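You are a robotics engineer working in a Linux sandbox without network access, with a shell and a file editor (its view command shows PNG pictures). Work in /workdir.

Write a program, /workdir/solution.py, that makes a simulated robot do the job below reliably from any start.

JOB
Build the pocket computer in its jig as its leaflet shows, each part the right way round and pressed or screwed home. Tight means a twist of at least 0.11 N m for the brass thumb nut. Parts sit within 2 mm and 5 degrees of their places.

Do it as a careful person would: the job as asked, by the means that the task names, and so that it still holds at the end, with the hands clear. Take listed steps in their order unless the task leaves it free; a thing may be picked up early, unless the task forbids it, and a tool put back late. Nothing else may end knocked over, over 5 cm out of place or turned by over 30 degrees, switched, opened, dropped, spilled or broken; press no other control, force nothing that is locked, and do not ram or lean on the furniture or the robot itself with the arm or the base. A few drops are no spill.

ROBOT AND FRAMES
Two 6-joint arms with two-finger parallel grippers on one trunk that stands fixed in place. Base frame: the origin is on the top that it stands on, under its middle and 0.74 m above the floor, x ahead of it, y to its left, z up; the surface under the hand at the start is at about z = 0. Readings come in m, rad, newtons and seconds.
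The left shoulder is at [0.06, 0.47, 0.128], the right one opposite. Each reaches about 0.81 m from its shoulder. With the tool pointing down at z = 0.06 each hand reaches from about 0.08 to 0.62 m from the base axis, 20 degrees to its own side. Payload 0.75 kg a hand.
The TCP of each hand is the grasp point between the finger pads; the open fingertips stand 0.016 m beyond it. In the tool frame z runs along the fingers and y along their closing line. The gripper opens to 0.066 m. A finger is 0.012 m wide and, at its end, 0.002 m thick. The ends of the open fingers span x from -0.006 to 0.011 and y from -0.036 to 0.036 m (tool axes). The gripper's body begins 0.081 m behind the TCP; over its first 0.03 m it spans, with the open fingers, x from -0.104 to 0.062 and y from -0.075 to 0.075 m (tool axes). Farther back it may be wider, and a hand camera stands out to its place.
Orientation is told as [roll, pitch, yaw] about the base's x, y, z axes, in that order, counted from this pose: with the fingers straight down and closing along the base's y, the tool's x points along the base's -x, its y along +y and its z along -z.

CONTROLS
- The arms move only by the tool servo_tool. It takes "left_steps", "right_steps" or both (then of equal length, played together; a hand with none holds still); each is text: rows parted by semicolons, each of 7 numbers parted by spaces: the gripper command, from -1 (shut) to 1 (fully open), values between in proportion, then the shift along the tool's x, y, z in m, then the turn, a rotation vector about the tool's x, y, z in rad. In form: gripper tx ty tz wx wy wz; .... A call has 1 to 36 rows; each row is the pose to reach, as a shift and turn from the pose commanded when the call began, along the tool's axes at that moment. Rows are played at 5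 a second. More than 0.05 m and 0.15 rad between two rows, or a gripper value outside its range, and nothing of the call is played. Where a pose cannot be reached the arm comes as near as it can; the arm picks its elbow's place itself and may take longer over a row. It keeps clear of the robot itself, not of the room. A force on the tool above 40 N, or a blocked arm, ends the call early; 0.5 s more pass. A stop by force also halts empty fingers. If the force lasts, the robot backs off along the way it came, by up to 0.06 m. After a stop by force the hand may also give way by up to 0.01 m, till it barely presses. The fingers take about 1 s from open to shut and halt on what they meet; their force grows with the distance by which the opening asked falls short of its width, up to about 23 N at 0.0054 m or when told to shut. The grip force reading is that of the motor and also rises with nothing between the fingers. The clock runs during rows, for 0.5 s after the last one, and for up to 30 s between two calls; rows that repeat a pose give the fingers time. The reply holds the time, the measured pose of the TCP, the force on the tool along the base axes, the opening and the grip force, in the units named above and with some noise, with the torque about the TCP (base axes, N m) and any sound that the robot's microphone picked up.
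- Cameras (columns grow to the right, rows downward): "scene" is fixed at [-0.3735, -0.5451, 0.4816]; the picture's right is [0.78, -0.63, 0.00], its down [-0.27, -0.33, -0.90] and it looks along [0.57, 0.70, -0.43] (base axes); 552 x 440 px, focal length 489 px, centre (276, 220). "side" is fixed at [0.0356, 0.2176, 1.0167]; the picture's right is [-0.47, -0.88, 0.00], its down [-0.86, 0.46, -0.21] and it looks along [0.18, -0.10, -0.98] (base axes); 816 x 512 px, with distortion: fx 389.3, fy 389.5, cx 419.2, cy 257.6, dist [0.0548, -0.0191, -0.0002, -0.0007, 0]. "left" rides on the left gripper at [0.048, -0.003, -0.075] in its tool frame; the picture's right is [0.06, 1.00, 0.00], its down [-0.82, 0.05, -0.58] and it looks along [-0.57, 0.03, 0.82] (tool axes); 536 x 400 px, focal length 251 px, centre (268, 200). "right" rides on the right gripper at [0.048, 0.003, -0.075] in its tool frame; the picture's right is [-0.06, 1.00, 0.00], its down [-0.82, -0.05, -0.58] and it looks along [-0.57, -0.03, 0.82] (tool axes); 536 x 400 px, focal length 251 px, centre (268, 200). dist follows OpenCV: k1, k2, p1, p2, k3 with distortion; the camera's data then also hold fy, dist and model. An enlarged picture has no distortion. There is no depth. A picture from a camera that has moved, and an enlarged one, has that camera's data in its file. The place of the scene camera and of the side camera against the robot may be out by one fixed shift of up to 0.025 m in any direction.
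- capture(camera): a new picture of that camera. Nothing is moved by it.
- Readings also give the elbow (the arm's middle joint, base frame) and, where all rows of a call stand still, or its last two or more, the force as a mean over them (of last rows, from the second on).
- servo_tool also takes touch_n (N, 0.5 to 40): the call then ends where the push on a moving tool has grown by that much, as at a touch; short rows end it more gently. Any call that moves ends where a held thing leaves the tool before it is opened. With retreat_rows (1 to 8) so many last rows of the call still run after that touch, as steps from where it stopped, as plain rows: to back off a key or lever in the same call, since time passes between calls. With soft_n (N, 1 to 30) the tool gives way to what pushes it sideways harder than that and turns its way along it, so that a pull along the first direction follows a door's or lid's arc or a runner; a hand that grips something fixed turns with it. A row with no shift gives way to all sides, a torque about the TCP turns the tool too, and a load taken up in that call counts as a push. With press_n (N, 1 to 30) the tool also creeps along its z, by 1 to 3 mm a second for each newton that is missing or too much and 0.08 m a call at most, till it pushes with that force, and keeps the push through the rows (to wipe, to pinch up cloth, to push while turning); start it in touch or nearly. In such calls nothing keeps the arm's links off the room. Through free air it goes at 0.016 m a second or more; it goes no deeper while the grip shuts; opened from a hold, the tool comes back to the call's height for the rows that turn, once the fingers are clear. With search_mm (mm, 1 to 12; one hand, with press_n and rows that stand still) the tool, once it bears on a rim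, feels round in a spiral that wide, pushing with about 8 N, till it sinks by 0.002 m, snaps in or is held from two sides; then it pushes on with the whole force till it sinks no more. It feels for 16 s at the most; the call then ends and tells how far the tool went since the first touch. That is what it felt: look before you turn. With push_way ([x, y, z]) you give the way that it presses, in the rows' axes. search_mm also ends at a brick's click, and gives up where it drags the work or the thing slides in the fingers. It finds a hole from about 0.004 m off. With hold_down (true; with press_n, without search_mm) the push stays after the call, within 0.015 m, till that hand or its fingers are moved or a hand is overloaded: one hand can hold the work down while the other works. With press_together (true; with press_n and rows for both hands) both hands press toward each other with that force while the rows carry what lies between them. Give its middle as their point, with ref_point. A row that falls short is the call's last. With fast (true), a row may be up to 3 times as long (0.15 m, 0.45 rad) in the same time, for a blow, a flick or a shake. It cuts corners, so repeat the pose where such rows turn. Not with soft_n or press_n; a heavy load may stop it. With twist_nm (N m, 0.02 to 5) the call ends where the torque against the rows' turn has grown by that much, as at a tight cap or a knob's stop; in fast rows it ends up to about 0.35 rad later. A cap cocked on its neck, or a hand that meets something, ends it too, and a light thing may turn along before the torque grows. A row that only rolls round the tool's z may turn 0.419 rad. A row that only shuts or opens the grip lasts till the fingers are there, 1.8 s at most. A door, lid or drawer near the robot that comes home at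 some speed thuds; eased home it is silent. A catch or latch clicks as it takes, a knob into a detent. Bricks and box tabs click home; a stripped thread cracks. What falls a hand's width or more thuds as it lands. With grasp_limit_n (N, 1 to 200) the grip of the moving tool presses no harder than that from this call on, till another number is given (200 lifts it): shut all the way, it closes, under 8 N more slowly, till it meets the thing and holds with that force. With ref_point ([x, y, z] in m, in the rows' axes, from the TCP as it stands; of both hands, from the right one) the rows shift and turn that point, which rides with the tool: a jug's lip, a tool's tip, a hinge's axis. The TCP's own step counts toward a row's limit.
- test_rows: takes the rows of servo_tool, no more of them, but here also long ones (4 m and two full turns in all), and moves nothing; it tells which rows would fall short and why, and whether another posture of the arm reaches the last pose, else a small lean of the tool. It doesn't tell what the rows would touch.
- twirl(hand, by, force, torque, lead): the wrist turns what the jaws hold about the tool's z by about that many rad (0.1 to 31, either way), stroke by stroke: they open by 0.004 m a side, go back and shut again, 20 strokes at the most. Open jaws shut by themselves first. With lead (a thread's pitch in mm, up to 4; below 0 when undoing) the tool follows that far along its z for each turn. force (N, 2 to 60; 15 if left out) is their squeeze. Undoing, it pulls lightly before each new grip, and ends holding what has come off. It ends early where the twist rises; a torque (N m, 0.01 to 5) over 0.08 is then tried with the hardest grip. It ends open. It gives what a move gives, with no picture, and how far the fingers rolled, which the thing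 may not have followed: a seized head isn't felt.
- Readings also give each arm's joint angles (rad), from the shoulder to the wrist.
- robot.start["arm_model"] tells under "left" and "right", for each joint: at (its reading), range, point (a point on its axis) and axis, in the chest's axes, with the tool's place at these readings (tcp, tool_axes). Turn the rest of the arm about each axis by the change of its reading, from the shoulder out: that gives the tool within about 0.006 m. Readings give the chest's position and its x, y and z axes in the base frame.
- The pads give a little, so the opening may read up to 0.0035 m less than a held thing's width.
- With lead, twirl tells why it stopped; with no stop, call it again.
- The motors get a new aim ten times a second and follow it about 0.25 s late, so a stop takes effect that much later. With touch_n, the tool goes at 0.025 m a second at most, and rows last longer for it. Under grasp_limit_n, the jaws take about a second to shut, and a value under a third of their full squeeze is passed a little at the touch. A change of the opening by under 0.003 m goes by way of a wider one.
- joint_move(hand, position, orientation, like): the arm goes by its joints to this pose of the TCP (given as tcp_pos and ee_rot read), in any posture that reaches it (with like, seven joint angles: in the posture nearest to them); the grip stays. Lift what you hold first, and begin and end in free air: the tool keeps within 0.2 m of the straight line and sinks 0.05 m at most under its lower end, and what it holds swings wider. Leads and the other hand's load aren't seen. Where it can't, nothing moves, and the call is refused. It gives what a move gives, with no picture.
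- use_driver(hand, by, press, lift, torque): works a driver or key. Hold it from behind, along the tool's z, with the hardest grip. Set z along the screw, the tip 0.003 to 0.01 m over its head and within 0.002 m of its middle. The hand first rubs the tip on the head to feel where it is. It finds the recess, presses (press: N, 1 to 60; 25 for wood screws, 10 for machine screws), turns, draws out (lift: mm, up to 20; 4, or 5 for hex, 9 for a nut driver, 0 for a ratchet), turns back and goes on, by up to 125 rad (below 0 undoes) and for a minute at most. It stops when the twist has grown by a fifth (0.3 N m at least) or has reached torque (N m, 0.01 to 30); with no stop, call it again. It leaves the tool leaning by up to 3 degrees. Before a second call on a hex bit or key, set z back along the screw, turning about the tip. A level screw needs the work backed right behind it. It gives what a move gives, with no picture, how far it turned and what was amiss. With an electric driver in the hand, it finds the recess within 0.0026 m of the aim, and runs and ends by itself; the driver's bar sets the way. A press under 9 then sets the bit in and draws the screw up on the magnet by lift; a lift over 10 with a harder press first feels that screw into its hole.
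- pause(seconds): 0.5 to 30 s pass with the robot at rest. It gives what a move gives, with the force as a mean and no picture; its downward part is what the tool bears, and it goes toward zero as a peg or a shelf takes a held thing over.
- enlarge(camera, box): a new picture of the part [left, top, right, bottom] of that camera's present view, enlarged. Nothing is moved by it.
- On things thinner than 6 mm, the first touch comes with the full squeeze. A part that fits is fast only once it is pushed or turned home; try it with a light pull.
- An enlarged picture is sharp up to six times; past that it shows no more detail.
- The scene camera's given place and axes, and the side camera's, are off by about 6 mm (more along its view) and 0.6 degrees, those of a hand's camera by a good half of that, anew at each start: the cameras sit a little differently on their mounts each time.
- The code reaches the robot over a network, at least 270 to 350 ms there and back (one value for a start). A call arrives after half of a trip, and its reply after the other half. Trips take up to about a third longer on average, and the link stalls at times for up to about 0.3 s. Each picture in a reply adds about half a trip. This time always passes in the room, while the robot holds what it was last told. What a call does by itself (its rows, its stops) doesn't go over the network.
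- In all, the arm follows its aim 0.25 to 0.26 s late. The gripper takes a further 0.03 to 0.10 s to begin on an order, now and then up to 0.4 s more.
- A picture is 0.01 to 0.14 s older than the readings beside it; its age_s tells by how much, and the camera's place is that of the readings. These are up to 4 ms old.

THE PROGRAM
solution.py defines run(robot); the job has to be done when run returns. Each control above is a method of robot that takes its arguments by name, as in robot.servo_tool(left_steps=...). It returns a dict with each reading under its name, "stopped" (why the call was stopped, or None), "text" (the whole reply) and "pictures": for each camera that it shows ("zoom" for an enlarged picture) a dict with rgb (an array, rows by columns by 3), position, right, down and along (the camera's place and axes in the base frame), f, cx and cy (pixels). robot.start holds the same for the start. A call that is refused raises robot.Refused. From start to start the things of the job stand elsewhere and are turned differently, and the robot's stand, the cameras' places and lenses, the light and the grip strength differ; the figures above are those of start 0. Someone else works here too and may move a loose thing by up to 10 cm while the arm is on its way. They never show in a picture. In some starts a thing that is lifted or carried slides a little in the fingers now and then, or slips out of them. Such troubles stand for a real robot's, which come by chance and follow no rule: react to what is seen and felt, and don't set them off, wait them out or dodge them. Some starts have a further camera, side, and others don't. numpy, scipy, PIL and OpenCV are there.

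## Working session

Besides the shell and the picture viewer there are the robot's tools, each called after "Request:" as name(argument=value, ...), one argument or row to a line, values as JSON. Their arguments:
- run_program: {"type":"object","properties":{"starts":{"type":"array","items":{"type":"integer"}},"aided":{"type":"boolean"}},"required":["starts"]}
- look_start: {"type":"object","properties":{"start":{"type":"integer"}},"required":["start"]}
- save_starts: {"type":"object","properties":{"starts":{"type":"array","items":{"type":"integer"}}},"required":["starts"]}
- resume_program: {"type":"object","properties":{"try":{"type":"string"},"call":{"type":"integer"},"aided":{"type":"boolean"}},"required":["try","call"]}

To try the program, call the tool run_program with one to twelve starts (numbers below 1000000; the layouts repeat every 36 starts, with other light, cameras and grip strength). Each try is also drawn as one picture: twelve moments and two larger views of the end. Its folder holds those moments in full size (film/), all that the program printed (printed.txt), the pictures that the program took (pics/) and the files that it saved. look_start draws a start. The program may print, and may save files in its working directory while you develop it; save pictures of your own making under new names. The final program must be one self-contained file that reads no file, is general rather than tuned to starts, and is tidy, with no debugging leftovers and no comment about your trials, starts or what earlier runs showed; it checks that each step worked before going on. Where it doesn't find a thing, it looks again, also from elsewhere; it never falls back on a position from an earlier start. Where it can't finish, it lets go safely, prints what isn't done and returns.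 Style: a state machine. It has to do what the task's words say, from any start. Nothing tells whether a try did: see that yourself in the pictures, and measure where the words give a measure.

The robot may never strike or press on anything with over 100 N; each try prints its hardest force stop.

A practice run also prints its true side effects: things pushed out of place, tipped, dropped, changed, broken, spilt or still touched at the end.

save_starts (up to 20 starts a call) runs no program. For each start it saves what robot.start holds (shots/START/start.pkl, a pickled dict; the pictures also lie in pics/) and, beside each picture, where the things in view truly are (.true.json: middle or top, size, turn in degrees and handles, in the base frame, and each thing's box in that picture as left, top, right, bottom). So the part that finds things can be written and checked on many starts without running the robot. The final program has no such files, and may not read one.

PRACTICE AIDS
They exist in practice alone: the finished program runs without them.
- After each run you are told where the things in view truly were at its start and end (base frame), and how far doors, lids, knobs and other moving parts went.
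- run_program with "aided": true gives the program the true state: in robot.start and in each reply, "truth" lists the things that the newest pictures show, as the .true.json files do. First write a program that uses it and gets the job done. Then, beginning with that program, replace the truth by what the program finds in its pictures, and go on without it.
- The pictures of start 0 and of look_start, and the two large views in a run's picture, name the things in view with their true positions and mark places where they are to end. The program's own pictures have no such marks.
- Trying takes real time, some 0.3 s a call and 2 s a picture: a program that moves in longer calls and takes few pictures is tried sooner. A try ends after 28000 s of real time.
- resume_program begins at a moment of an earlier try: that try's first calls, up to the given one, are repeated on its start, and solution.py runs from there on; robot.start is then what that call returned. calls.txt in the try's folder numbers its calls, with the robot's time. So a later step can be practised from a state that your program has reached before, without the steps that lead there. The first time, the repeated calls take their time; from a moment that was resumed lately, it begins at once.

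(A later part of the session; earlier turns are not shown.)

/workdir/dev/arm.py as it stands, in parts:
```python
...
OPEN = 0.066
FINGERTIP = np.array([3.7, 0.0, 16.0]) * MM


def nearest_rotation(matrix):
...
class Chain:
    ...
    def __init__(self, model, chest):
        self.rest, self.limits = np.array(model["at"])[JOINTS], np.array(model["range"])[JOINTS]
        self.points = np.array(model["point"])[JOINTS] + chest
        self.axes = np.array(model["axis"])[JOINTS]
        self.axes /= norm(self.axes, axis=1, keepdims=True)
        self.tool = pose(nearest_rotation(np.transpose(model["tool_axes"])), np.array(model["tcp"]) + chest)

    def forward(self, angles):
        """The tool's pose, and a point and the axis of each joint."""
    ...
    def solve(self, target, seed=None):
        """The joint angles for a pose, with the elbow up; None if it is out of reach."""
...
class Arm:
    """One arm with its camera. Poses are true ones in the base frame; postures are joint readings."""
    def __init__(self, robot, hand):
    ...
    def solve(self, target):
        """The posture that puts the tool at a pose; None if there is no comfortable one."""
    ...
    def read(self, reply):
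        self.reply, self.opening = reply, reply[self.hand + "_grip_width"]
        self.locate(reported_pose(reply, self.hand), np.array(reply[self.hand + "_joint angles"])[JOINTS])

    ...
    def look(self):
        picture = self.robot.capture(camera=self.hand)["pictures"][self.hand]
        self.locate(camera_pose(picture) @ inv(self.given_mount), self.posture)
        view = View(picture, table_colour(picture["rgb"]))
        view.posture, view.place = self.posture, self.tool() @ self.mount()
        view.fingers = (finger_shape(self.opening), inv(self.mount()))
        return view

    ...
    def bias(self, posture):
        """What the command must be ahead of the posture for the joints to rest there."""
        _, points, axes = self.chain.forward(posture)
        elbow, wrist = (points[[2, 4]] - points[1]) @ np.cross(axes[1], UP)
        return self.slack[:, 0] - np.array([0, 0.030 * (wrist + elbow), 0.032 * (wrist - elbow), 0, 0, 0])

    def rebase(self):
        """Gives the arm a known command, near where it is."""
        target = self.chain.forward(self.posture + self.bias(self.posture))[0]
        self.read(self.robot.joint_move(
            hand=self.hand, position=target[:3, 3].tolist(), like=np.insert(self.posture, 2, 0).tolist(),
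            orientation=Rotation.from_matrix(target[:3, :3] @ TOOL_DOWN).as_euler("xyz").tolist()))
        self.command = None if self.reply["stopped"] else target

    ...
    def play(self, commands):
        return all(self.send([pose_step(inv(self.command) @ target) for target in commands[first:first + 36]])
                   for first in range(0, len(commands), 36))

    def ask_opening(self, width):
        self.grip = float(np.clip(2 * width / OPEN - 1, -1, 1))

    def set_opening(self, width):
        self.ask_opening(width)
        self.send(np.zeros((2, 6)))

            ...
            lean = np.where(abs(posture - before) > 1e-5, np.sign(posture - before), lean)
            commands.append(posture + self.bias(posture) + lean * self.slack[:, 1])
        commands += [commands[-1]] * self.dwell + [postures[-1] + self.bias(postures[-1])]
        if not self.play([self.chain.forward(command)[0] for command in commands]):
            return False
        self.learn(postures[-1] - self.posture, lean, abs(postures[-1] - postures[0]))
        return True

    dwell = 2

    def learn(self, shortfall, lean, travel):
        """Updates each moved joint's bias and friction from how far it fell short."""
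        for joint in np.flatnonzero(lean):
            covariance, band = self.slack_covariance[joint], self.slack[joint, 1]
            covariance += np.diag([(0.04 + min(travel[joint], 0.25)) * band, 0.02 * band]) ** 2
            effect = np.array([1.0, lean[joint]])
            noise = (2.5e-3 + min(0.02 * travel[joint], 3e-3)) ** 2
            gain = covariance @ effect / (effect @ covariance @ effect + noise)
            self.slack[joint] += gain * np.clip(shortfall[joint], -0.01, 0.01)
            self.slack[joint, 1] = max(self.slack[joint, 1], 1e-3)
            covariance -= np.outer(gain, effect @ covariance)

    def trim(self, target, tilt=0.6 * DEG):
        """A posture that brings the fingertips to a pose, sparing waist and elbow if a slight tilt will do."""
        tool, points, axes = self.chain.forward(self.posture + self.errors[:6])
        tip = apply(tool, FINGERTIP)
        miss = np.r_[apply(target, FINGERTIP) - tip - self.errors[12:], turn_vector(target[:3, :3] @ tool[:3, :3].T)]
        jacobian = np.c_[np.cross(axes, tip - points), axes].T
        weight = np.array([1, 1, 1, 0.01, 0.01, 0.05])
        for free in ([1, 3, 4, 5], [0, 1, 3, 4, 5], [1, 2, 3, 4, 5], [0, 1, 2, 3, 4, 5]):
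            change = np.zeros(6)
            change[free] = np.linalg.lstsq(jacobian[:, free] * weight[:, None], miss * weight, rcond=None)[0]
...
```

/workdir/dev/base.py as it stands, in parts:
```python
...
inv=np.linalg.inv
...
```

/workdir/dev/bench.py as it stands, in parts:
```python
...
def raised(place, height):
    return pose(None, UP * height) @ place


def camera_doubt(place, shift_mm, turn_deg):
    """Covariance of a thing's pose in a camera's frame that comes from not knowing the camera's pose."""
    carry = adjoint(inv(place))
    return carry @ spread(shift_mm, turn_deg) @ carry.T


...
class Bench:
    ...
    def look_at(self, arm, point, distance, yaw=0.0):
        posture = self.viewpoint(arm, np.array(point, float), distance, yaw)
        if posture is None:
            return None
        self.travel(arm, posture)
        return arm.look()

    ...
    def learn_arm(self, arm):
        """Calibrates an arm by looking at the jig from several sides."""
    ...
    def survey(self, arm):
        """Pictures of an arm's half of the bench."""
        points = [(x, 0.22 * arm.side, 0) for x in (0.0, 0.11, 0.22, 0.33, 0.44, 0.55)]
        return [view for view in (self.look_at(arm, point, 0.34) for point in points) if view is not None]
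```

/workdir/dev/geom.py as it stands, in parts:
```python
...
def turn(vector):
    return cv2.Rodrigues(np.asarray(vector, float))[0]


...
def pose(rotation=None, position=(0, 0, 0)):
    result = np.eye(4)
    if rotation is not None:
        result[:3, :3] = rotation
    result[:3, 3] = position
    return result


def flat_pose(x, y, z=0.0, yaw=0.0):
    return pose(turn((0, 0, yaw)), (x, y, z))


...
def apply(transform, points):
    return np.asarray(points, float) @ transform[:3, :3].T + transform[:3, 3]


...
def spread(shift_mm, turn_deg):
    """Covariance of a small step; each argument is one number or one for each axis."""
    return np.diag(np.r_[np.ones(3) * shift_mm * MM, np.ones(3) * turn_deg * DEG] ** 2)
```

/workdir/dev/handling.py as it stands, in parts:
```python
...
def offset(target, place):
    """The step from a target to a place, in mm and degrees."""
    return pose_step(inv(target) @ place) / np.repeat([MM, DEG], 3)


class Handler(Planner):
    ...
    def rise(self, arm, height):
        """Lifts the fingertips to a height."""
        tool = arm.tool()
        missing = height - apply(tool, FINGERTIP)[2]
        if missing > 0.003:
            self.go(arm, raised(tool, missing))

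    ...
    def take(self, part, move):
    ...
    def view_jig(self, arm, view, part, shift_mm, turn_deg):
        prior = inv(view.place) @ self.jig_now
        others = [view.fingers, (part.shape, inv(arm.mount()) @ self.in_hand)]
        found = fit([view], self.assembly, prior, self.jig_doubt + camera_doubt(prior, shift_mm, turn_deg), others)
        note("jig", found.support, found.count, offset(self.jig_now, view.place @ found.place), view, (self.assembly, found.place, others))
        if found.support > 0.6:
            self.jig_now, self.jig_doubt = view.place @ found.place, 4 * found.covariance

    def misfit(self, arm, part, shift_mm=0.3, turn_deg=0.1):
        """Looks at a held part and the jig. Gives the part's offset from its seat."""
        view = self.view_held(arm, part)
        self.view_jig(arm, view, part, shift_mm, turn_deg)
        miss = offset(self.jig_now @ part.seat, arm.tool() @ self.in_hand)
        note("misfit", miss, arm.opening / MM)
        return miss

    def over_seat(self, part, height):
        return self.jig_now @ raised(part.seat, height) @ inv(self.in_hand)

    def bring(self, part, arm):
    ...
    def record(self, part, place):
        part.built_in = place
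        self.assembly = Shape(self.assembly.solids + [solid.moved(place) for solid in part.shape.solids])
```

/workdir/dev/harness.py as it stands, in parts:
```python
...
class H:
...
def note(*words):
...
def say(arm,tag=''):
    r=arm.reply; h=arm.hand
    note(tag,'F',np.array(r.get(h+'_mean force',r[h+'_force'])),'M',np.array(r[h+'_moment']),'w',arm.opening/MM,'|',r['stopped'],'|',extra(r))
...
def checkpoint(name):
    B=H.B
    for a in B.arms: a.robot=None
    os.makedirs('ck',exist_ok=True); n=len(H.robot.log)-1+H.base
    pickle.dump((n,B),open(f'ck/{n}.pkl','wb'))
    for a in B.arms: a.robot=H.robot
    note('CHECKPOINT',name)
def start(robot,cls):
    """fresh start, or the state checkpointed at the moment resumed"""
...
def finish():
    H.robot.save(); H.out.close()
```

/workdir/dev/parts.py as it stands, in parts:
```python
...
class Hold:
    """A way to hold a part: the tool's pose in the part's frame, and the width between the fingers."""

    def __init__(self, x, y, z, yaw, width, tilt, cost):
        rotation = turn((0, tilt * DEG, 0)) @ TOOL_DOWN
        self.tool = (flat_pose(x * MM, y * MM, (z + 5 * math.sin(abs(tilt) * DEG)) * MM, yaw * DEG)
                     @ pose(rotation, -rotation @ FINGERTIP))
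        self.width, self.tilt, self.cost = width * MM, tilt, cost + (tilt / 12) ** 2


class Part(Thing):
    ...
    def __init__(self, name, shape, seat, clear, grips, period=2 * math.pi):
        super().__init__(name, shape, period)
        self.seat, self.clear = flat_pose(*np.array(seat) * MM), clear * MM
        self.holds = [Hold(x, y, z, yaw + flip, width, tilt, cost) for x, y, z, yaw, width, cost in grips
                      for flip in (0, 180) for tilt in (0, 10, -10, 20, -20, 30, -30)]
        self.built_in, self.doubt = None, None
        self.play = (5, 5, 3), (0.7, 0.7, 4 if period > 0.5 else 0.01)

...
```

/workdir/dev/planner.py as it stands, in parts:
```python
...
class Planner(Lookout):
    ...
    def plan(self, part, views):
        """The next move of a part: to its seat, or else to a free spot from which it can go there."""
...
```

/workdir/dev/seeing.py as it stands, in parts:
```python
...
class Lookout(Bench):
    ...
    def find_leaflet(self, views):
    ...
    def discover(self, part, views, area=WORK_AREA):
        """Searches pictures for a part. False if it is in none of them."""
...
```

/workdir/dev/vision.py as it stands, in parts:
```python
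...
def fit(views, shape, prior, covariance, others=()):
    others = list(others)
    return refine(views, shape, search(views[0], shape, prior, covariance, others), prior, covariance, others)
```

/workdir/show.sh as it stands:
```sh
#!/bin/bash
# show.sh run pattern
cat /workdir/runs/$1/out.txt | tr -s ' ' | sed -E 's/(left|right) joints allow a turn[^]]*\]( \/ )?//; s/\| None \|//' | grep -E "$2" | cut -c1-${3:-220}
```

View /tmp/m.png

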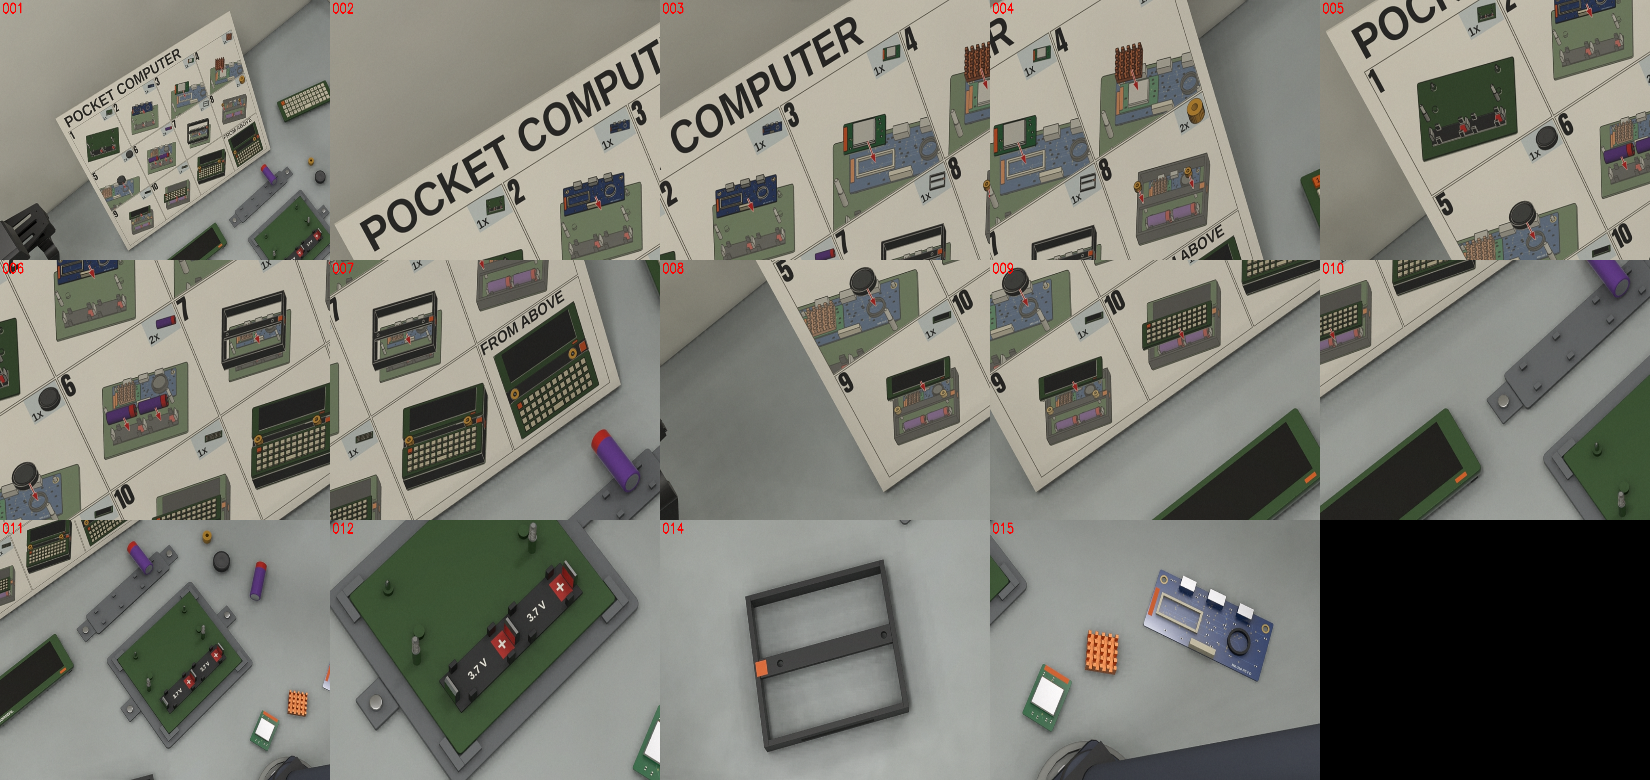

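```bash
cd /workdir && cp solution.py dev/old/exp_stiff.py
python3 - <<'E'
import re
s=open('dev/arm.py').read()
s=s.replace('''FINGERTIP = np.array([3.7, 0.0, 16.0]) * MM
''','''FINGERTIP = np.array([3.7, 0.0, 16.0]) * MM
STIFFNESS = np.array([43, 265, 227, 10, 37, 10.4])      # of the joints, in N m per rad
''')
s=s.replace('''    dwell = 2
''','''    dwell = 2

    def push(self, posture, force, rows=3):
        """Bears down with a force from a posture. Where the work gives way, the shoulder alone follows it."""
        if self.command is None:
            self.rebase()
        tool, points, axes = self.chain.forward(posture + self.errors[:6])
        torque = -force * np.cross(axes, apply(tool, FINGERTIP) - points)[:, 2]
        lean = np.sign(posture - self.posture) * (abs(posture - self.posture) > 1e-3) * self.lean_ok
        lean[1] = np.sign(force)
        command = posture + self.bias(posture) + lean * self.slack[:, 1] + torque / STIFFNESS
        ramp = list(np.linspace(self.chain.solve(self.command, posture), command, rows + 1)[1:])
        return self.play([self.chain.forward(each)[0] for each in ramp + [command] * self.dwell])

    lean_ok = 1
''')
open('dev/arm.py','w').write(s)
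s=open('dev/parts.py').read()
s=s.replace('''    def __init__(self, x, y, z, yaw, width, tilt, cost):
        rotation = turn((0, tilt * DEG, 0)) @ TOOL_DOWN
        self.tool = (flat_pose(x * MM, y * MM, (z + 5 * math.sin(abs(tilt) * DEG)) * MM, yaw * DEG)
                     @ pose(rotation, -rotation @ FINGERTIP))''','''    def __init__(self, x, y, z, yaw, width, tilt, cost, tip=FINGERTIP):
        rotation = turn((0, tilt * DEG, 0)) @ TOOL_DOWN
        self.tool = (flat_pose(x * MM, y * MM, (z + 5 * math.sin(abs(tilt) * DEG)) * MM, yaw * DEG)
                     @ pose(rotation, -rotation @ tip))''')
s=s.replace('''        self.holds = [Hold(x, y, z, yaw + flip, width, tilt, cost) for''','''        tip = FINGERTIP * (0, 1, 1) if "nut" in name else FINGERTIP
        self.holds = [Hold(x, y, z, yaw + flip, width, tilt, cost, tip) for''')
open('dev/parts.py','w').write(s)
E
cat > solution.py <<'E'
import sys; sys.path.insert(0,'/workdir/dev')
from harness import *
def run(robot):
    B,fresh=start(robot,Handler)
    def at(p,a): return offset(B.jig_now@p.seat,a.tool()@B.in_hand)
    try:
        if fresh:
            V=[]
            for a in B.arms: a.rebase()
            for a in B.arms: B.learn_arm(a); V.append(B.survey(a))
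            B.find_leaflet(V[0][2:]+V[1][2:]); V=V[0]+V[1]
            for p in sorted(B.parts,key=lambda p:-p.pattern.radius): note(p.name,B.discover(p,V))
            B.V=V
        for p in B.parts:
            if p.built_in is not None: continue
            checkpoint(p.name)
            for k in range(3):
                m=B.plan(p,B.V); a=m.arm; note('plan',a.hand,m.hold.tilt,m.cost)
                try: B.take(p,m); break
                except Setback as e:
                    note('SETBACK',e); a.ask_opening(OPEN); B.rise(a,.07); c=p.place[:3,3]*(1,1,0); p.place=None
                    B.V=B.V+[B.look_at(a,c,.3)]; note(B.discover(p,B.V[-1:]))
            B.bring(p,a); say(a,'hover')
            B.m=m; checkpoint('hover '+p.name)
            for k in range(9):
                h=at(p,a)[2]; a.push(a.trim(B.over_seat(p,h*MM)),4); say(a,f'lower {at(p,a)}')
                if h-at(p,a)[2]<.7: break
            B.misfit(a,p)
            checkpoint('down '+p.name)
            if 'nut' in p.name:
                a.push(a.posture,0)
                for k in range(3):
                    a.read(H.robot.twirl(hand=a.hand,by=12,force=15,torque=.15,lead=1.)); a.command=None; a.grip=2*a.opening/OPEN-1; say(a,f'twirl {at(p,a)}')
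                    v=a.look(); B.view_jig(a,v,p,1,.3); prior=inv(v.place)@B.jig_now
                    f=fit([v],p.shape,prior@raised(p.seat,.004),spread((.7,.7,4),(1,1,.01)),[v.fingers,(B.assembly,prior)])
                    note('nut',f,offset(prior@p.seat,f.place),v,(p.shape,f.place,[v.fingers,(B.assembly,prior)]))
            else:
                for f in (8,13,19,26):
                    a.push(a.posture,f); say(a,f'press {f} {at(p,a)}')
                B.misfit(a,p)
                a.push(a.posture,0); say(a,f'relax {at(p,a)}')
                a.push(a.posture,-4); say(a,f'pull {at(p,a)}'); B.misfit(a,p)
                for k in range(2): a.push(a.posture,4); say(a,f'again {at(p,a)}')
                a.push(a.posture,0)
                a.set_opening(m.hold.width+.005); say(a,f'open {at(p,a)}')
            B.rise(a,apply(a.tool(),FINGERTIP)[2]+.012); a.ask_opening(OPEN); B.rise(a,.075)
            v=a.look(); prior=inv(v.place)@B.jig_now
            j=fit([v],B.assembly,prior,camera_doubt(prior,1,.3),[v.fingers,(p.shape,prior@p.seat)])
            f=fit([v],p.shape,j.place@p.seat,spread(1.5,2),[v.fingers,(B.assembly,j.place)])
            note('seated',j.support,f,offset(j.place@p.seat,f.place),v,(p.shape,f.place,[v.fingers,(B.assembly,j.place)]))
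            B.record(p,p.seat)
    except Exception: note(traceback.format_exc())
    finally: finish()
E
rm -f resume.txt
```

```text
(no output)
```

Request:
run_program(
  starts=[2,13],
)

```text
start 2: the program ran to its end; ended at 565 s after 318 calls; force stops 0; side effects: none; picture: runs/012_start2/film.png
truly, at the start (base frame, m): main board middle [0.106, -0.092, 0.005], turned -68.0 degrees; round speaker middle [0.418, -0.327, 0.006], turned 104.0 degrees; middle frame middle [0.114, 0.259, 0.012], turned 88.0 degrees; processor module middle [0.223, -0.224, 0.004], turned -87.0 degrees; copper heat sink middle [0.064, -0.201, 0.005], turned -141.0 degrees; lithium cell middle [0.286, 0.139, 0.009], turned 149.0 degrees; lithium cell middle [0.228, 0.203, 0.009], turned 134.0 degrees; brass thumb nut middle [0.247, -0.153, 0.006], turned -115.0 degrees; brass thumb nut middle [0.197, -0.357, 0.006], turned -173.0 degrees; screen unit middle [0.38, 0.247, 0.006], turned -73.0 degrees; keyboard unit middle [0.36, -0.197, 0.006], turned 71.0 degrees; back shell middle [0.245, 0.0, 0.023], turned -90.0 degrees; pocket computer leaflet middle [0.554, -0.045, 0.133], turned -88.0 degrees; black banana plug middle [0.305, -0.483, 0.006], turned -1.0 degrees; yellow banana plug middle [0.241, -0.458, 0.006], turned -1.0 degrees; red banana plug middle [0.175, -0.438, 0.006], turned -1.0 degrees
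truly, at the end (base frame, m): main board middle [0.275, -0.001, 0.018], turned -90.0 degrees; round speaker middle [0.271, -0.031, 0.021], turned 13.0 degrees; middle frame middle [0.244, 0.001, 0.035], turned -89.0 degrees; processor module middle [0.272, 0.027, 0.019], turned -90.0 degrees; copper heat sink middle [0.272, 0.027, 0.026], turned 90.0 degrees; lithium cell middle [0.212, -0.028, 0.02], turned -92.0 degrees; lithium cell middle [0.212, 0.028, 0.02], turned -90.0 degrees; brass thumb nut middle [0.247, -0.153, 0.006], turned -115.0 degrees; brass thumb nut middle [0.197, -0.357, 0.006], turned -173.0 degrees; screen unit middle [0.38, 0.247, 0.006], turned -73.0 degrees; keyboard unit middle [0.36, -0.197, 0.006], turned 71.0 degrees; back shell middle [0.245, 0.0, 0.023], turned -90.0 degrees; yellow banana plug middle [0.241, -0.458, 0.006], turned -1.0 degrees; black banana plug middle [0.305, -0.483, 0.006], turned -1.0 degrees; pocket computer leaflet middle [0.554, -0.045, 0.133], turned -88.0 degrees; green banana plug middle [0.274, -0.628, 0.006], turned -1.0 degrees

start 13: the program ran to its end; ended at 1153 s after 523 calls; force stops 0; side effects: none; picture: runs/012_start13/film.png
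truly, at the start (base frame, m): main board middle [0.208, -0.177, 0.005], turned -98.0 degrees; round speaker middle [0.11, -0.201, 0.006], turned -8.0 degrees; middle frame middle [0.198, 0.27, 0.012], turned -16.0 degrees; processor module middle [0.331, -0.349, 0.004], turned 152.0 degrees; copper heat sink middle [0.074, -0.283, 0.005], turned -37.0 degrees; lithium cell middle [0.418, -0.054, 0.009], turned -128.0 degrees; lithium cell middle [0.419, 0.326, 0.009], turned -73.0 degrees; brass thumb nut middle [0.184, -0.262, 0.006], turned 175.0 degrees; brass thumb nut middle [0.305, -0.126, 0.006], turned 33.0 degrees; screen unit middle [0.365, 0.201, 0.006], turned 102.0 degrees; keyboard unit middle [0.389, -0.22, 0.006], turned -103.0 degrees; back shell middle [0.245, 0.0, 0.023], turned -90.0 degrees; pocket computer leaflet middle [0.566, -0.006, 0.133], turned -88.0 degrees; yellow banana plug middle [0.241, -0.458, 0.006], turned -1.0 degrees; red banana plug middle [0.175, -0.438, 0.006], turned -1.0 degrees; black banana plug middle [0.305, -0.483, 0.006], turned -1.0 degrees
truly, at the end (base frame, m): main board middle [0.276, 0.0, 0.018], turned -90.0 degrees; round speaker middle [0.273, -0.03, 0.021], turned -97.0 degrees; middle frame middle [0.245, -0.001, 0.021], turned -90.0 degrees; processor module middle [0.272, 0.028, 0.019], turned -90.0 degrees; copper heat sink middle [0.272, 0.028, 0.026], turned -180.0 degrees; lithium cell middle [0.212, 0.028, 0.02], turned -90.0 degrees; lithium cell middle [0.212, -0.028, 0.02], turned -91.0 degrees; brass thumb nut middle [0.246, 0.062, 0.042], turned 48.0 degrees; brass thumb nut middle [0.245, -0.048, 0.042], turned -168.0 degrees; screen unit middle [0.286, 0.002, 0.038], turned -90.0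 degrees; keyboard unit middle [0.209, -0.001, 0.036], turned -90.0 degrees; back shell middle [0.245, 0.0, 0.023], turned -90.0 degrees; scorched board middle [0.25, 0.605, 0.008], turned -97.0 degrees; pocket computer leaflet middle [0.566, -0.006, 0.133], turned -88.0 degrees; new board middle [0.03, 0.615, 0.008], turned -86.0 degrees; dock leaflet middle [0.448, 0.745, 0.133], turned -90.0 degrees
```

```bash
cd /workdir; ./show.sh 012_start13 'lower|press|relax|pull|again|open|seated|CHECKPOINT [a-z]+ [a-z]+ $|twirl|nut |SETB|Error|plan' 330 | sed -E 's/ M \[[^]]*\]//' | cut -c1-300
```

```text
#52 brass thumb nut True 
#52 brass thumb nut True 
#52 CHECKPOINT main board 
#52 plan right 0 0.00 
#82 lower [-1.27 0.24 6.83 -0.16 0.02 0.01] F [-0.52 -2.04 1.9 ] w 49.00   
#83 lower [-0.21 0.61 4.63 0.08 -0.38 0.12] F [0.47 0.54 2.35] w 49.00   
#84 lower [-0.18 0.09 2.08 -0.26 -0.5 -0.04] F [-1.44 -3.51 2.18] w 49.00   
#85 lower [-1.02 0.07 -0.36 -0.03 -0.27 -0.06] F [2.38 4.9 8.64] w 49.00   
#86 lower [-1. 0.09 -0.37 0.02 -0.33 0.11] F [-2.58 -7.25 4.73] w 49.00   
#88 press 8 [-1.49 0.3 -0.37 0.11 -0.39 0.02] F [ 2.3 4.56 12.42] w 49.00   
#89 press 13 [-1.59 0.3 -0.37 0.11 -0.39 0.02] F [-0.38 -2.25 14.34] w 49.00   
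#90 press 19 [-1.64 0.26 -0.55 -0. -0.56 0.08] F [-1.76 -3.36 19.38] w 49.00   
#91 press 26 [-1.64 0.26 -0.55 -0. -0.56 0.08] F [-2.96 -7.35 24.04] w 49.00   
#93 relax [-1.36 0.25 0.17 0. -0.29 0.05] F [ 2.57 5.05 -1.08] w 49.00   
#94 pull [-2.14 0.6 2.74 0.11 -0.06 -0.02] F [ 1.11 2.44 -5.05] w 49.00   
#96 again [-1.66 0.69 0.07 0.12 0.06 -0.11] F [1.08 0.95 2.59] w 49.00   
#97 again [-1.66 0.59 -0.43 0.12 0.06 -0.11] F [ 0.03 -0.43 5.56] w 49.00   
#99 open [-1.63 1.27 -0.06 0.35 0.01 -0. ] F [ 1.91 3.35 -0.78] w 55.20   
#102 seated 0.98 [s0.90 n357 l0.00 v0.00 f0.0] [-0.12 0.3 -0.25 -0.31 -0.04 -0.02] o028
#102 CHECKPOINT processor module 
#102 plan right 0 0.00 
#122 lower [ 0.5 -0.25 0.94 -0.28 -0.2 0.19] F [-2.07 -4.12 2.75] w 42.80   
#123 lower [ 0.54 -0.24 0.05 -0.28 -0.32 0.19] F [-4.41 -9.96 4.13] w 42.80  heard: snap 
#124 lower [ 0.43 -0.14 0.05 -0.28 -0.32 0.13] F [-3.98 -8.67 5.59] w 42.80   
#126 press 8 [ 0.41 -0.45 -0.34 0.11 -0.61 0.06] F [-4.47 -8.89 8.07] w 42.80   
#127 press 13 [ 0.35 -0.4 -0.45 0.23 -0.73 0.06] F [-3.69 -6.97 15.58] w 42.80   
#128 press 19 [ 0.3 -0.24 -0.61 0.11 -0.9 0.12] F [-3.34 -6.55 20.92] w 42.80   
#129 press 26 [ 0.25 -0.18 -0.73 0.29 -1.01 0.23] F [-2.74 -4.68 25.85] w 42.80   
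#131 relax [ 0.97 -0.61 0.33 1.24 -0.8 0.15] F [-0.24 -0.91 -0.28] w 42.80   
#132 pull [ 0.54 -0.83 2.43 1.18 -0.69 0.15] F [ 1.81 4.14 -4.42] w 42.80   
#134 again [ 0.95 -0.8 0.46 0.78 -0.45 0.25] F [-2.94 -6.07 3.61] w 42.80   
#135 again [ 0.15 -0.6 0.26 0.78 -0.45 0.25] F [-1.44 -3.75 5. ] w 42.80   
#137 open [ 0.29 0.11 0.97 0.84 -0.56 0.25] F [-3.09 -6.92 -1.2 ] w 48.70   
#140 seated 0.92 [s0.88 n92 l0.00 v0.00 f0.0] [-0.09 0.19 -0.01 -0.1 0.74 0.5 ] o049
#140 plan right 0 0.00 
#162 lower [ 0.33 -1.68 3.29 0.14 0.16 0.15] F [ 0.43 -0.04 1.71] w 27.30   
#163 lower [-0.68 -1.59 0.5 0.09 0.22 0.15] F [-0.8 -1.2 1.53] w 27.30   
#164 lower [ 0.27 -0.45 -1.24 0.56 -0.18 0.25] F [-0.57 -1.82 2.48] w 27.30   
#165 lower [-0.33 -0.68 -1.91 0.15 0.1 0.03] F [-2.29 -4.57 3.43] w 27.30   
#167 press 8 [-0.84 0.15 -3.13 -0.23 -0.31 0.32] F [3.51 8.21 9.83] w 27.30  heard: snap, pop 
#168 press 13 [-0.7 0.04 -3.23 -0.23 -0.42 0.43] F [-0.47 -1.95 12.76] w 27.30   
#169 press 19 [-0.7 -0.15 -3.32 -0.23 -0.42 0.43] F [-1.15 -4.68 17.04] w 27.30   
#170 press 26 [-0.64 -0.26 -3.43 -0.23 -0.3 0.43] F [ 0.64 0.65 23.92] w 27.30   
#172 relax [-0.21 -0.15 -2.69 -0.43 -0.36 0.39] F [ 4.95 10.85 1.66] w 27.30   
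#173 pull [-1.01 0.46 0.37 -0.21 -0.07 0.38] F [ 2.03 3.66 -3.79] w 27.30   
#175 again [ 0.09 -0.4 -1.84 -0.14 -0.18 0.36] F [2.19 3.84 2.88] w 27.30   
#176 again [-0.14 -0.43 -2.94 -0.2 -0.06 0.36] F [1.26 2.29 4.77] w 27.30   
#178 open [-0.14 -0.52 -2.64 -0.2 -0.06 0.36] F [ 3.35 6.03 -0.58] w 33.20   
#181 seated 0.90 [s0.65 n115 l0.00 v0.00 f0.0] [ 0.03 -0.24 -1.16 -0.43 -0.02 0.1 ] o072
#181 CHECKPOINT round speaker 
#181 plan right 0 0.00 
#197 lower [ 0.83 -0.01 1.33 -0.06 -0.12 0.15] F [-1.82 -3.55 1.25] w 26.40   
#198 lower [ 0.51 0.05 -0.67 -0.12 -0.06 0.15] F [-1.45 -4.14 5.93] w 26.40   
#199 lower [-0.01 0.31 -0.7 -0.01 -0.01 0.15] F [-0.14 -1.9 7.36] w 26.40   
#201 press 8 [ 0. 0.59 -0.6 0.6 -0.01 0.16] F [-1.9 -4.75 11.96] w 26.40   
#202 press 13 [-0.15 0.49 -0.69 0.6 -0.13 0.16] F [-1.28 -1.38 16.57] w 26.40   
#203 press 19 [-0.15 0.49 -0.79 0.6 -0.13 0.16] F [-1.16 -2.23 21.29] w 26.40   
#204 press 26 [-0.3 0.49 -1. 0.6 -0.02 0.16] F [-0.58 0.03 28.44] w 26.40   
#206 relax [-0.56 1.04 1.42 1.08 -0.07 0.29] F [-3.21 -8.78 -0.34] w 26.40   
#207 pull [-0.88 1.59 1.99 1.2 -0.01 0.24] F [-0.09 -0.34 -4.21] w 26.40   
#209 again [-0.81 1.31 0.02 0.77 -0.71 0.21] F [-3.92 -8.04 5.31] w 26.40   
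#210 again [-1.1 1.31 0.02 0.77 -0.71 0.21] F [ 0.79 -0.07 9.78] w 26.40   
#212 open [-1.37 0.94 0.06 0.6 -0.82 0.21] F [-1.32 -3.63 -0.77] w 33.20   
#215 seated 0.79 [s0.90 n39 l0.00 v0.00 f0.0] [-0.97 0.88 0.13 0.26 -0.51 0.04] o089
#215 CHECKPOINT lithium cell 
#215 plan right 0 0.00 
#235 lower [ 2.06 -0.15 11.29 0.17 -0.49 -0.01] F [ -3.69 -10.53 0.07] w 16.70   
#236 lower [ 0.35 0.38 8.34 0.22 -0.2 -0.02] F [-0.65 -2.73 2.64] w 16.70   
#237 lower [ 0.48 0.48 6.76 0.23 -0.32 -0.02] F [-0.75 -3.5 3.51] w 16.70   
#238 lower [ 0.43 0.48 5.54 0.23 -0.2 -0.14] F [1.02 1.75 6.24] w 16.70   
#239 lower [ 0.43 0.57 5.34 0.23 -0.2 -0.14] F [-0.9 -3.04 7.11] w 16.70   
#241 press 8 [ 1.66 1.56 6.03 3.74 -1.06 0.19] F [-1.53 -7.21 8.11] w 16.70   
#242 press 13 [ 1.77 1.55 0.96 3.74 -1.22 0.31] F [ 0.09 1.46 11.1 ] w 16.70  heard: snap 
#243 press 19 [ 1.57 1.6 0.65 3.86 -1.22 0.36] F [ 0.63 3.01 22.24] w 16.70   
#244 press 26 [ 1.47 1.38 -0.76 4.04 -1.21 0.46] F [-2.17 -3.69 25.34] w 16.70   
#246 relax [ 1.08 1.26 -0.06 1.46 -1.16 0.92] F [-0.28 -1.7 1.01] w 16.70   
#247 pull [ 1.28 1.46 0.34 1.46 -1.16 0.92] F [ 2.27 5.81 -4.8 ] w 16.70   
#249 again [ 0.75 1.94 -0.59 5.47 -0.01 0.79] F [ 0.35 -0.91 3.71] w 16.70   
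#250 again [ 0.76 1.99 -0.6 5.59 -0.01 0.78] F [-2.13 -8.4 4.66] w 16.70   
#252 open [-0.19 1.74 -0.12 5.47 0.15 0.66] F [-1.58 -4.38 -0.92] w 22.90   
#255 seated 0.80 [s1.00 n27 l0.00 v0.00 f0.0] [-0.15 0.15 0.49 -0.05 0.2 0.33] o108
#255 CHECKPOINT lithium cell 
#255 plan left 0 0.00 
#286 lower [ 0.94 3.63 19.22 0.96 -0.97 -0.72] F [-5.43 10.99 -0.96] w 16.70   
#287 lower [-0.31 3.05 16.08 0.68 -0.31 -0.18] F [-0.26 1.33 1.6 ] w 16.70   
#288 lower [-0.82 2.76 13.01 0.67 -0.09 -0.08] F [-3.64 6.29 2.18] w 16.70   
#289 lower [-0.66 3.04 9.52 0.6 -0.08 -0.33] F [ 0.08 -1.5 2.46] w 16.70   
#290 lower [-0.67 2.71 9.11 0.55 -0.09 -0.16] F [-1.09 2.51 4.13] w 16.70   
#292 press 8 [ 0.21 -0.05 5.01 1.96 0.31 -0.74] F [-3.07 1.46 6.64] w 16.70   
#293 press 13 [ 0.14 -0.59 1.19 3.33 1. -1.59] F [-3.75 3.7 11.78] w 16.70  heard: snap 
#294 press 19 [ 0.06 -0.15 0.67 4.98 1.33 -2.64] F [-2.76 -0.29 20.93] w 16.70   
#295 press 26 [ 0.05 -0.16 -0.95 6.99 1.85 -3.66] F [-5.93 8.2 25.9 ] w 17.00   
#297 relax [ 0.5 -0.76 -0.5 7.21 1.8 -3.71] F [-4. 9.88 -2.24] w 17.00   
#298 pull [ 0.68 -1.1 2.29 7.1 1.92 -3.79] F [-1.16 3.68 -5.95] w 17.00   
#300 again [ 0.63 -1.45 -0.42 7.26 1.68 -3.72] F [ 0.21 -2.95 3.27] w 17.00   
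#301 again [ 0.74 -1.4 -0.51 7.38 1.68 -3.72] F [ 2.89 -7.65 8.18] w 17.00   
#303 open [ 0.84 -1.95 -0.24 7.26 1.62 -3.72] F [ 1.56 -5.05 -0.5 ] w 22.90   
#306 seated 0.84 [s0.71 n24 l0.00 v0.00 f0.0] [-0.06 -0.06 0.07 0.05 0.07 -0.11] o136
#306 CHECKPOINT middle frame 
#306 plan left 0 0.00 
#324 lower [ 0.44 -1.48 14.78 0.21 0.03 -0.05] F [-0.27 -0.62 1.99] w 15.20   
#325 lower [ 0.34 -1.72 12.01 -0.32 0.09 -0.18] F [-3.05 5.31 0.34] w 15.20   
#326 lower [ 0.69 -0.45 11.06 0.03 0.09 0.04] F [-0.3 -0.12 2.61] w 15.20   
#327 lower [-0.09 -1. 8.03 0.07 0.37 -0.08] F [-2.29 4.78 0.34] w 15.20   
#328 lower [-0.18 -0.94 6.38 0.19 0.54 0.09] F [-0.74 1.92 1.74] w 15.20   
#329 lower [ 0.52 -1.64 4.17 -0.22 0.24 0.06] F [-0.01 -1.87 1.77] w 15.20   
#330 lower [-0.24 -1.45 2.64 -0.12 0.54 -0.05] F [-2.03 4.97 0.21] w 15.20   
#331 lower [ 0.73 -0.63 1.07 0.18 0.47 0.17] F [0.45 0.12 3. ] w 15.20   
#332 lower [ 0.55 -0.9 0.49 -0.22 0.35 0.27] F [-0.67 0.01 4.37] w 15.20   
#334 press 8 [ 0.48 -0.76 0.26 -0.35 0.13 0.24] F [-1.26 1.87 9.74] w 15.20   
#335 press 13 [ 0.58 -0.76 0.16 -0.35 0.13 0.24] F [-1.93 6.2 13.74] w 15.20   
#336 press 19 [ 0.61 -0.75 0.08 -0.35 0.25 0.19] F [-2.07 6.54 19.73] w 15.20   
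#337 press 26 [ 0.7 -0.73 0.06 -0.46 0.24 0.25] F [ 0.4 0.36 27.45] w 15.20   
#339 relax [ 0.8 -0.79 0.48 -0.38 0.02 0.19] F [ 0.4 -2.88 -0.2 ] w 15.20   
#340 pull [ 2.18 -0.27 3.63 -0.13 -0.37 0.25] F [ 3.6 -8.45 -3.84] w 15.20   
#342 again [ 0.83 -0.64 0.35 -0.22 -0.12 0.23] F [-2.1 2.6 2.38] w 15.20   
#343 again [ 0.83 -0.64 0.15 -0.22 -0.12 0.23] F [-1.37 3.26 5.78] w 15.20   
#345 open [ 1.12 -1.01 0.73 -0.33 -0.12 0.23] F [-0.09 0.4 -0.95] w 21.10   
#348 seated 0.84 [s0.90 n474 l0.00 v0.00 f0.0] [ 0.01 0.11 0.13 0.1 0.24 -0.02] o154
#348 CHECKPOINT brass thumb nut 
#348 plan right 0 0.17 
#351 follow brass thumb nut 0.79 [s0.75 n32 l0.84 v1.00 f1.0] [ 0.76 -0.58 -1.45 -0.01 -0.01 -0. ] o155
#353 follow brass thumb nut 0.78 [s0.98 n48 l0.62 v1.00 f1.0] [ 1.69 0.14 -2.92 -0.12 -0.85 0. ] o156
#355 follow brass thumb nut 0.61 [s0.74 n54 l0.50 v1.00 f1.0] [ 0. -0.02 0.58 0.21 -0.36 0. ] o157
#357 follow brass thumb nut 0.63 [s0.83 n54 l0.48 v1.00 f1.0] [ 0.42 0.33 -0.43 0.44 -1.13 0. ] o158
#359 follow brass thumb nut 0.65 [s0.87 n53 l0.49 v1.00 f1.0] [ 0.27 -0.32 0.01 -0.52 -0.19 -0. ] o159
#361 follow brass thumb nut 0.64 [s0.85 n52 l0.48 v1.00 f1.0] [ 0.16 0.25 -0.44 1.45 -0.28 0. ] o160
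#364 held brass thumb nut 0.57 [s0.77 n47 l0.43 v0.98 f1.0] [ 0.15 1.15 -0.04 -0.41 -0.03 -0. ] o161
#366 held brass thumb nut 0.49 [s0.58 n45 l0.42 v0.98 f1.0] [-0.18 0.04 0.45 -0.52 0.56 -0. ] o162
#368 held brass thumb nut 0.53 [s0.73 n45 l0.38 v0.99 f1.0] [-0.37 0.09 1.1 -0.59 0.08 -0. ] o164
#370 held brass thumb nut 0.51 [s0.76 n49 l0.35 v0.99 f1.0] [-0.42 0.05 1.02 -0.05 -0.17 -0. ] o166
#370 CHECKPOINT hover brass thumb nut 
#371 lower [ 1.21 0.4 6.49 -0.18 -0.81 0.09] F [3.02 5.91 1.69] w 13.60   
#372 lower [ 0.8 0.01 3.78 -0.18 -0.75 0.09] F [0.5 1.27 2.2 ] w 13.60   
#373 lower [ 0.51 0.41 1.98 -0.18 -0.75 0.08] F [ 0.13 -0.86 4.39] w 13.60   
#374 lower [0.33 0.32 1.87 0.09 0.05 0.05] F [ 4.03 10.68 9.31] w 13.60   
#375 held brass thumb nut 0.54 [s0.89 n53 l0.33 v1.00 f1.0] [-0.09 -0.13 0.81 -0.82 -2.55 -0. ] o168
#375 CHECKPOINT down brass thumb nut 
#377 twirl [ 1.19 -0.35 -1.67 -2.09 -1.68 -15.42] F [-1.3 -0.7 0.1] w 13.90 | the arm has no room for the strokes | fingers rolled: 0.052 / strokes: 3 / stopped: the arm has no room for the strokes 
#378 nut [s0.82 n56 l0.00 v0.00 f0.0] [ 0.31 0.52 5.41 -0.28 -0.04 -0. ] o171
#379 twirl [ -1.42 0.5 -2.02 -2.8 -0.53 -15.38] F [ 2.01 5.92 -1.1 ] w 14.60 | the grip shut on nothing | fingers rolled: 0.017 / strokes: 1 / stopped: the grip shut on nothing 
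#380 nut [s0.82 n56 l0.00 v0.00 f0.0] [ 0.05 -0.11 5.21 -0.01 -0.04 -0. ] o173
#381 twirl [ -1.31 -0.11 -1.25 -4.16 -0.61 -15.92] F [-1.6 -5. -0.2] w 13.30 | the arm has no room for the strokes | fingers rolled: 0.052 / strokes: 3 / stopped: the arm has no room for the strokes 
#382 nut [s0.85 n52 l0.00 v0.00 f0.0] [-0.05 0.03 5.31 -0.05 -0.28 0. ] o175
#386 seated 0.75 [s0.85 n40 l0.00 v0.00 f0.0] [ 1.4 -0.47 0.88 -0.31 -0.35 -0.01] o176
#386 CHECKPOINT brass thumb nut 
#386 plan right 0 0.00 
#388 follow brass thumb nut 0.85 [s0.84 n32 l0.85 v1.00 f1.0] [-0.52 1.43 -2.12 0. 0.02 0. ] o177
#390 follow brass thumb nut 0.67 [s0.89 n45 l0.51 v1.00 f1.0] [ 1.13 -0.16 -1.41 0.05 -0.58 0. ] o178
#392 follow brass thumb nut 0.56 [s0.74 n53 l0.43 v1.00 f1.0] [-0.29 -0.12 1.2 -0.33 0.27 -0. ] o179
#394 follow brass thumb nut 0.58 [s0.74 n54 l0.45 v1.00 f1.0] [ 0.58 -0.13 -0.79 -1.1 -0.69 -0. ] o180
#396 follow brass thumb nut 0.65 [s0.88 n50 l0.49 v1.00 f1.0] [ 0.85 -0.13 -0.91 -0.07 -1.12 -0. ] o181
#398 follow brass thumb nut 0.65 [s0.86 n51 l0.49 v1.00 f1.0] [ 0.47 -0.24 -0.41 0.27 -0.6 -0. ] o182
#401 held brass thumb nut 0.59 [s0.82 n44 l0.42 v0.96 f1.0] [-0.47 -1. -0.06 -0.04 0.11 -0. ] o183
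#403 held brass thumb nut 0.55 [s0.73 n44 l0.42 v0.97 f1.0] [-0.36 -0.04 0.53 -0.7 0.76 -0.01] o184
#405 held brass thumb nut 0.57 [s0.93 n45 l0.35 v0.97 f1.0] [-0.36 -0.02 0.96 -0.84 -0.74 -0. ] o186
#407 held brass thumb nut 0.64 [s0.91 n45 l0.45 v0.97 f1.0] [-0.07 0.16 0.21 0.68 -0.14 0. ] o188
#409 held brass thumb nut 0.61 [s0.95 n40 l0.40 v0.97 f1.0] [-0.2 -0.16 0.42 -0.77 0.01 -0. ] o190
#411 held brass thumb nut 0.66 [s0.89 n46 l0.49 v0.97 f1.0] [ 0.07 0.01 -0.16 0.03 -0.11 0.01] o192
#413 held brass thumb nut 0.61 [s0.93 n42 l0.40 v0.97 f1.0] [-0.01 -0.1 0.08 -0.54 -0.1 0. ] o194
#415 held brass thumb nut 0.69 [s0.95 n43 l0.50 v0.98 f1.0] [-0.06 0.04 0.22 0.16 -0.2 0.03] o196
#415 CHECKPOINT hover brass thumb nut 
#416 lower [ 0.36 -0.52 10.49 -0.02 -1. 0.07] F [-0.3 -1.32 2.11] w 13.00   
#417 lower [ 1.45 -0.7 6.07 0.04 -0.94 -0. ] F [0.89 0.67 3.45] w 13.00   
#418 lower [ 0.7 0.32 1.95 -0.32 -0.6 0. ] F [-0.54 0.47 3.91] w 12.70   
#419 lower [ 0.6 0.32 1.95 -0.32 -0.6 0. ] F [ 0.2 -0.07 10.23] w 12.70   
#420 held brass thumb nut 0.63 [s0.93 n46 l0.42 v0.97 f1.0] [-0.02 -0.08 0.16 -0.53 -1.73 -0.2 ] o198
#420 CHECKPOINT down brass thumb nut 
#422 twirl [ -3.35 3.27 -7.26 -3.44 -1.87 -20.94] F [-0.28 -1.34 0.24] w 65.70  fingers rolled: 0.035 / strokes: 2 
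#423 nut [s0.73 n60 l0.00 v0.00 f0.0] [-0.28 0.14 4.7 -0.24 -0.37 0. ] o201
#424 twirl [ -4.62 6.95 -9.4 -5.02 -1.77 -21.94] F [-1.28 -2.6 1.96] w 65.70  fingers rolled: 0.017 / strokes: 2 
#425 nut [s0.72 n57 l0.00 v0.00 f0.0] [-0.37 0.04 4.82 -0.28 -0.43 -0. ] o203
#426 twirl [-15.23 -5.77 -3.01 -2.69 -0.89 38.52] F [-1.83 -4.43 1.06] w 0.00 | the grip shut on nothing | fingers rolled: 0.017 / strokes: 1 / stopped: the grip shut on nothing 
#427 nut [s0.67 n9 l0.00 v0.00 f0.0] [-0.14 0.27 5.26 -0.07 -0.09 -0. ] o205
#431 seated 0.72 [s0.74 n35 l0.00 v0.00 f0.0] [ 1.85 1.43 1.06 0.11 -0.18 0.03] o206
#431 CHECKPOINT screen unit 
#431 plan left 0 0.00 
#460 lower [-0.16 0.11 5.32 0.11 0.94 -0.12] F [-0.7 -0.25 1.63] w 54.60   
#461 lower [-0.02 0.39 2.62 0.29 0.76 0.01] F [ 2.61 -5.26 8.06] w 54.60   
#462 lower [ 0.38 0.56 2.42 0.52 0.53 -0.01] F [ 2.23 -4.56 10.63] w 54.60   
#464 press 8 [0.11 0.52 2.76 0.21 0.4 0.19] F [-2.75 2.69 9.18] w 54.60   
#465 press 13 [0.21 0.72 2.56 0.21 0.4 0.19] F [-4.31 6.31 14.06] w 54.60   
#466 press 19 [0.33 0.75 2.2 0.2 0.63 0.1 ] F [-3.74 5.53 19.58] w 54.60   
#467 press 26 [0.42 0.83 2.03 0.37 0.69 0.1 ] F [-1.03 1.63 25.99] w 54.60   
#469 relax [ 1.03 2.19 3.51 0.35 -0.09 0.25] F [-4.67 7.49 -0.92] w 54.60   
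#470 pull [ 1.48 2.5 5. 0.42 -0.2 0.2 ] F [ 0.4 -0.74 -5.37] w 54.60   
#472 again [0.25 3.45 2.3 0.79 0.08 0.57] F [-4.26 6.16 1.91] w 54.60   
#473 again [0.35 3.54 2.2 0.79 0.08 0.57] F [ 0.57 -1.41 6.95] w 54.60   
#475 open [0.9 4.27 2.75 1.14 0.04 0.52] F [ 1.8 -3.6 -0.46] w 60.50   
#478 seated 0.58 [s0.93 n282 l0.00 v0.00 f0.0] [-0.5 3.66 0.5 -0.18 0.01 0.61] o233
#478 CHECKPOINT keyboard unit 
#478 plan right 0 0.00 
#505 lower [ 0.08 0.1 3.96 0.32 -0.02 -0.2 ] F [-0.3 -1.92 1.16] w 54.60   
#506 lower [ 0.84 -0.12 1.07 0.27 -0.19 -0.2 ] F [-1.58 -4.88 1.52] w 54.60   
#507 lower [ 0.54 0.1 0.77 0.32 -0.19 -0.14] F [-0.25 -1.7 5.66] w 54.60   
#509 press 8 [ 0.32 0.08 0.66 0.3 -0.11 -0.16] F [-0.82 -2.33 8.71] w 54.60   
#510 press 13 [ 0.25 0.24 0.45 0.42 -0.17 -0.16] F [ 0.55 1.77 15.78] w 54.60   
#511 press 19 [ 0.25 0.24 0.35 0.42 -0.17 -0.16] F [-0.39 -2.62 19.46] w 54.60   
#512 press 26 [ 0.15 0.14 0.25 0.42 -0.17 -0.16] F [-1.18 -4.67 24.98] w 54.60   
#514 relax [ 0.18 0.37 0.66 0.45 -0.19 -0.15] F [2.32 7.56 1.05] w 54.60   
#515 pull [-0.16 0.16 4.04 0.44 0.21 -0.15] F [ 0.76 3.77 -4.67] w 54.60   
#517 again [ 0.82 -0.2 1.74 0.52 -0.01 -0.16] F [0.57 1.62 2.45] w 54.60   
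#518 again [ 0.72 -0.39 0.84 0.52 -0.01 -0.17] F [ 0.32 -0.61 3.98] w 54.60   
#520 open [ 0.82 -0.59 1.14 0.52 -0.01 -0.17] F [ 1.08 1.55 -1.23] w 61.40   
#523 seated 0.41 [s0.82 n523 l0.00 v0.00 f0.0] [ 2.09 -0.72 0.11 0.84 0.09 -0.02] o257
```

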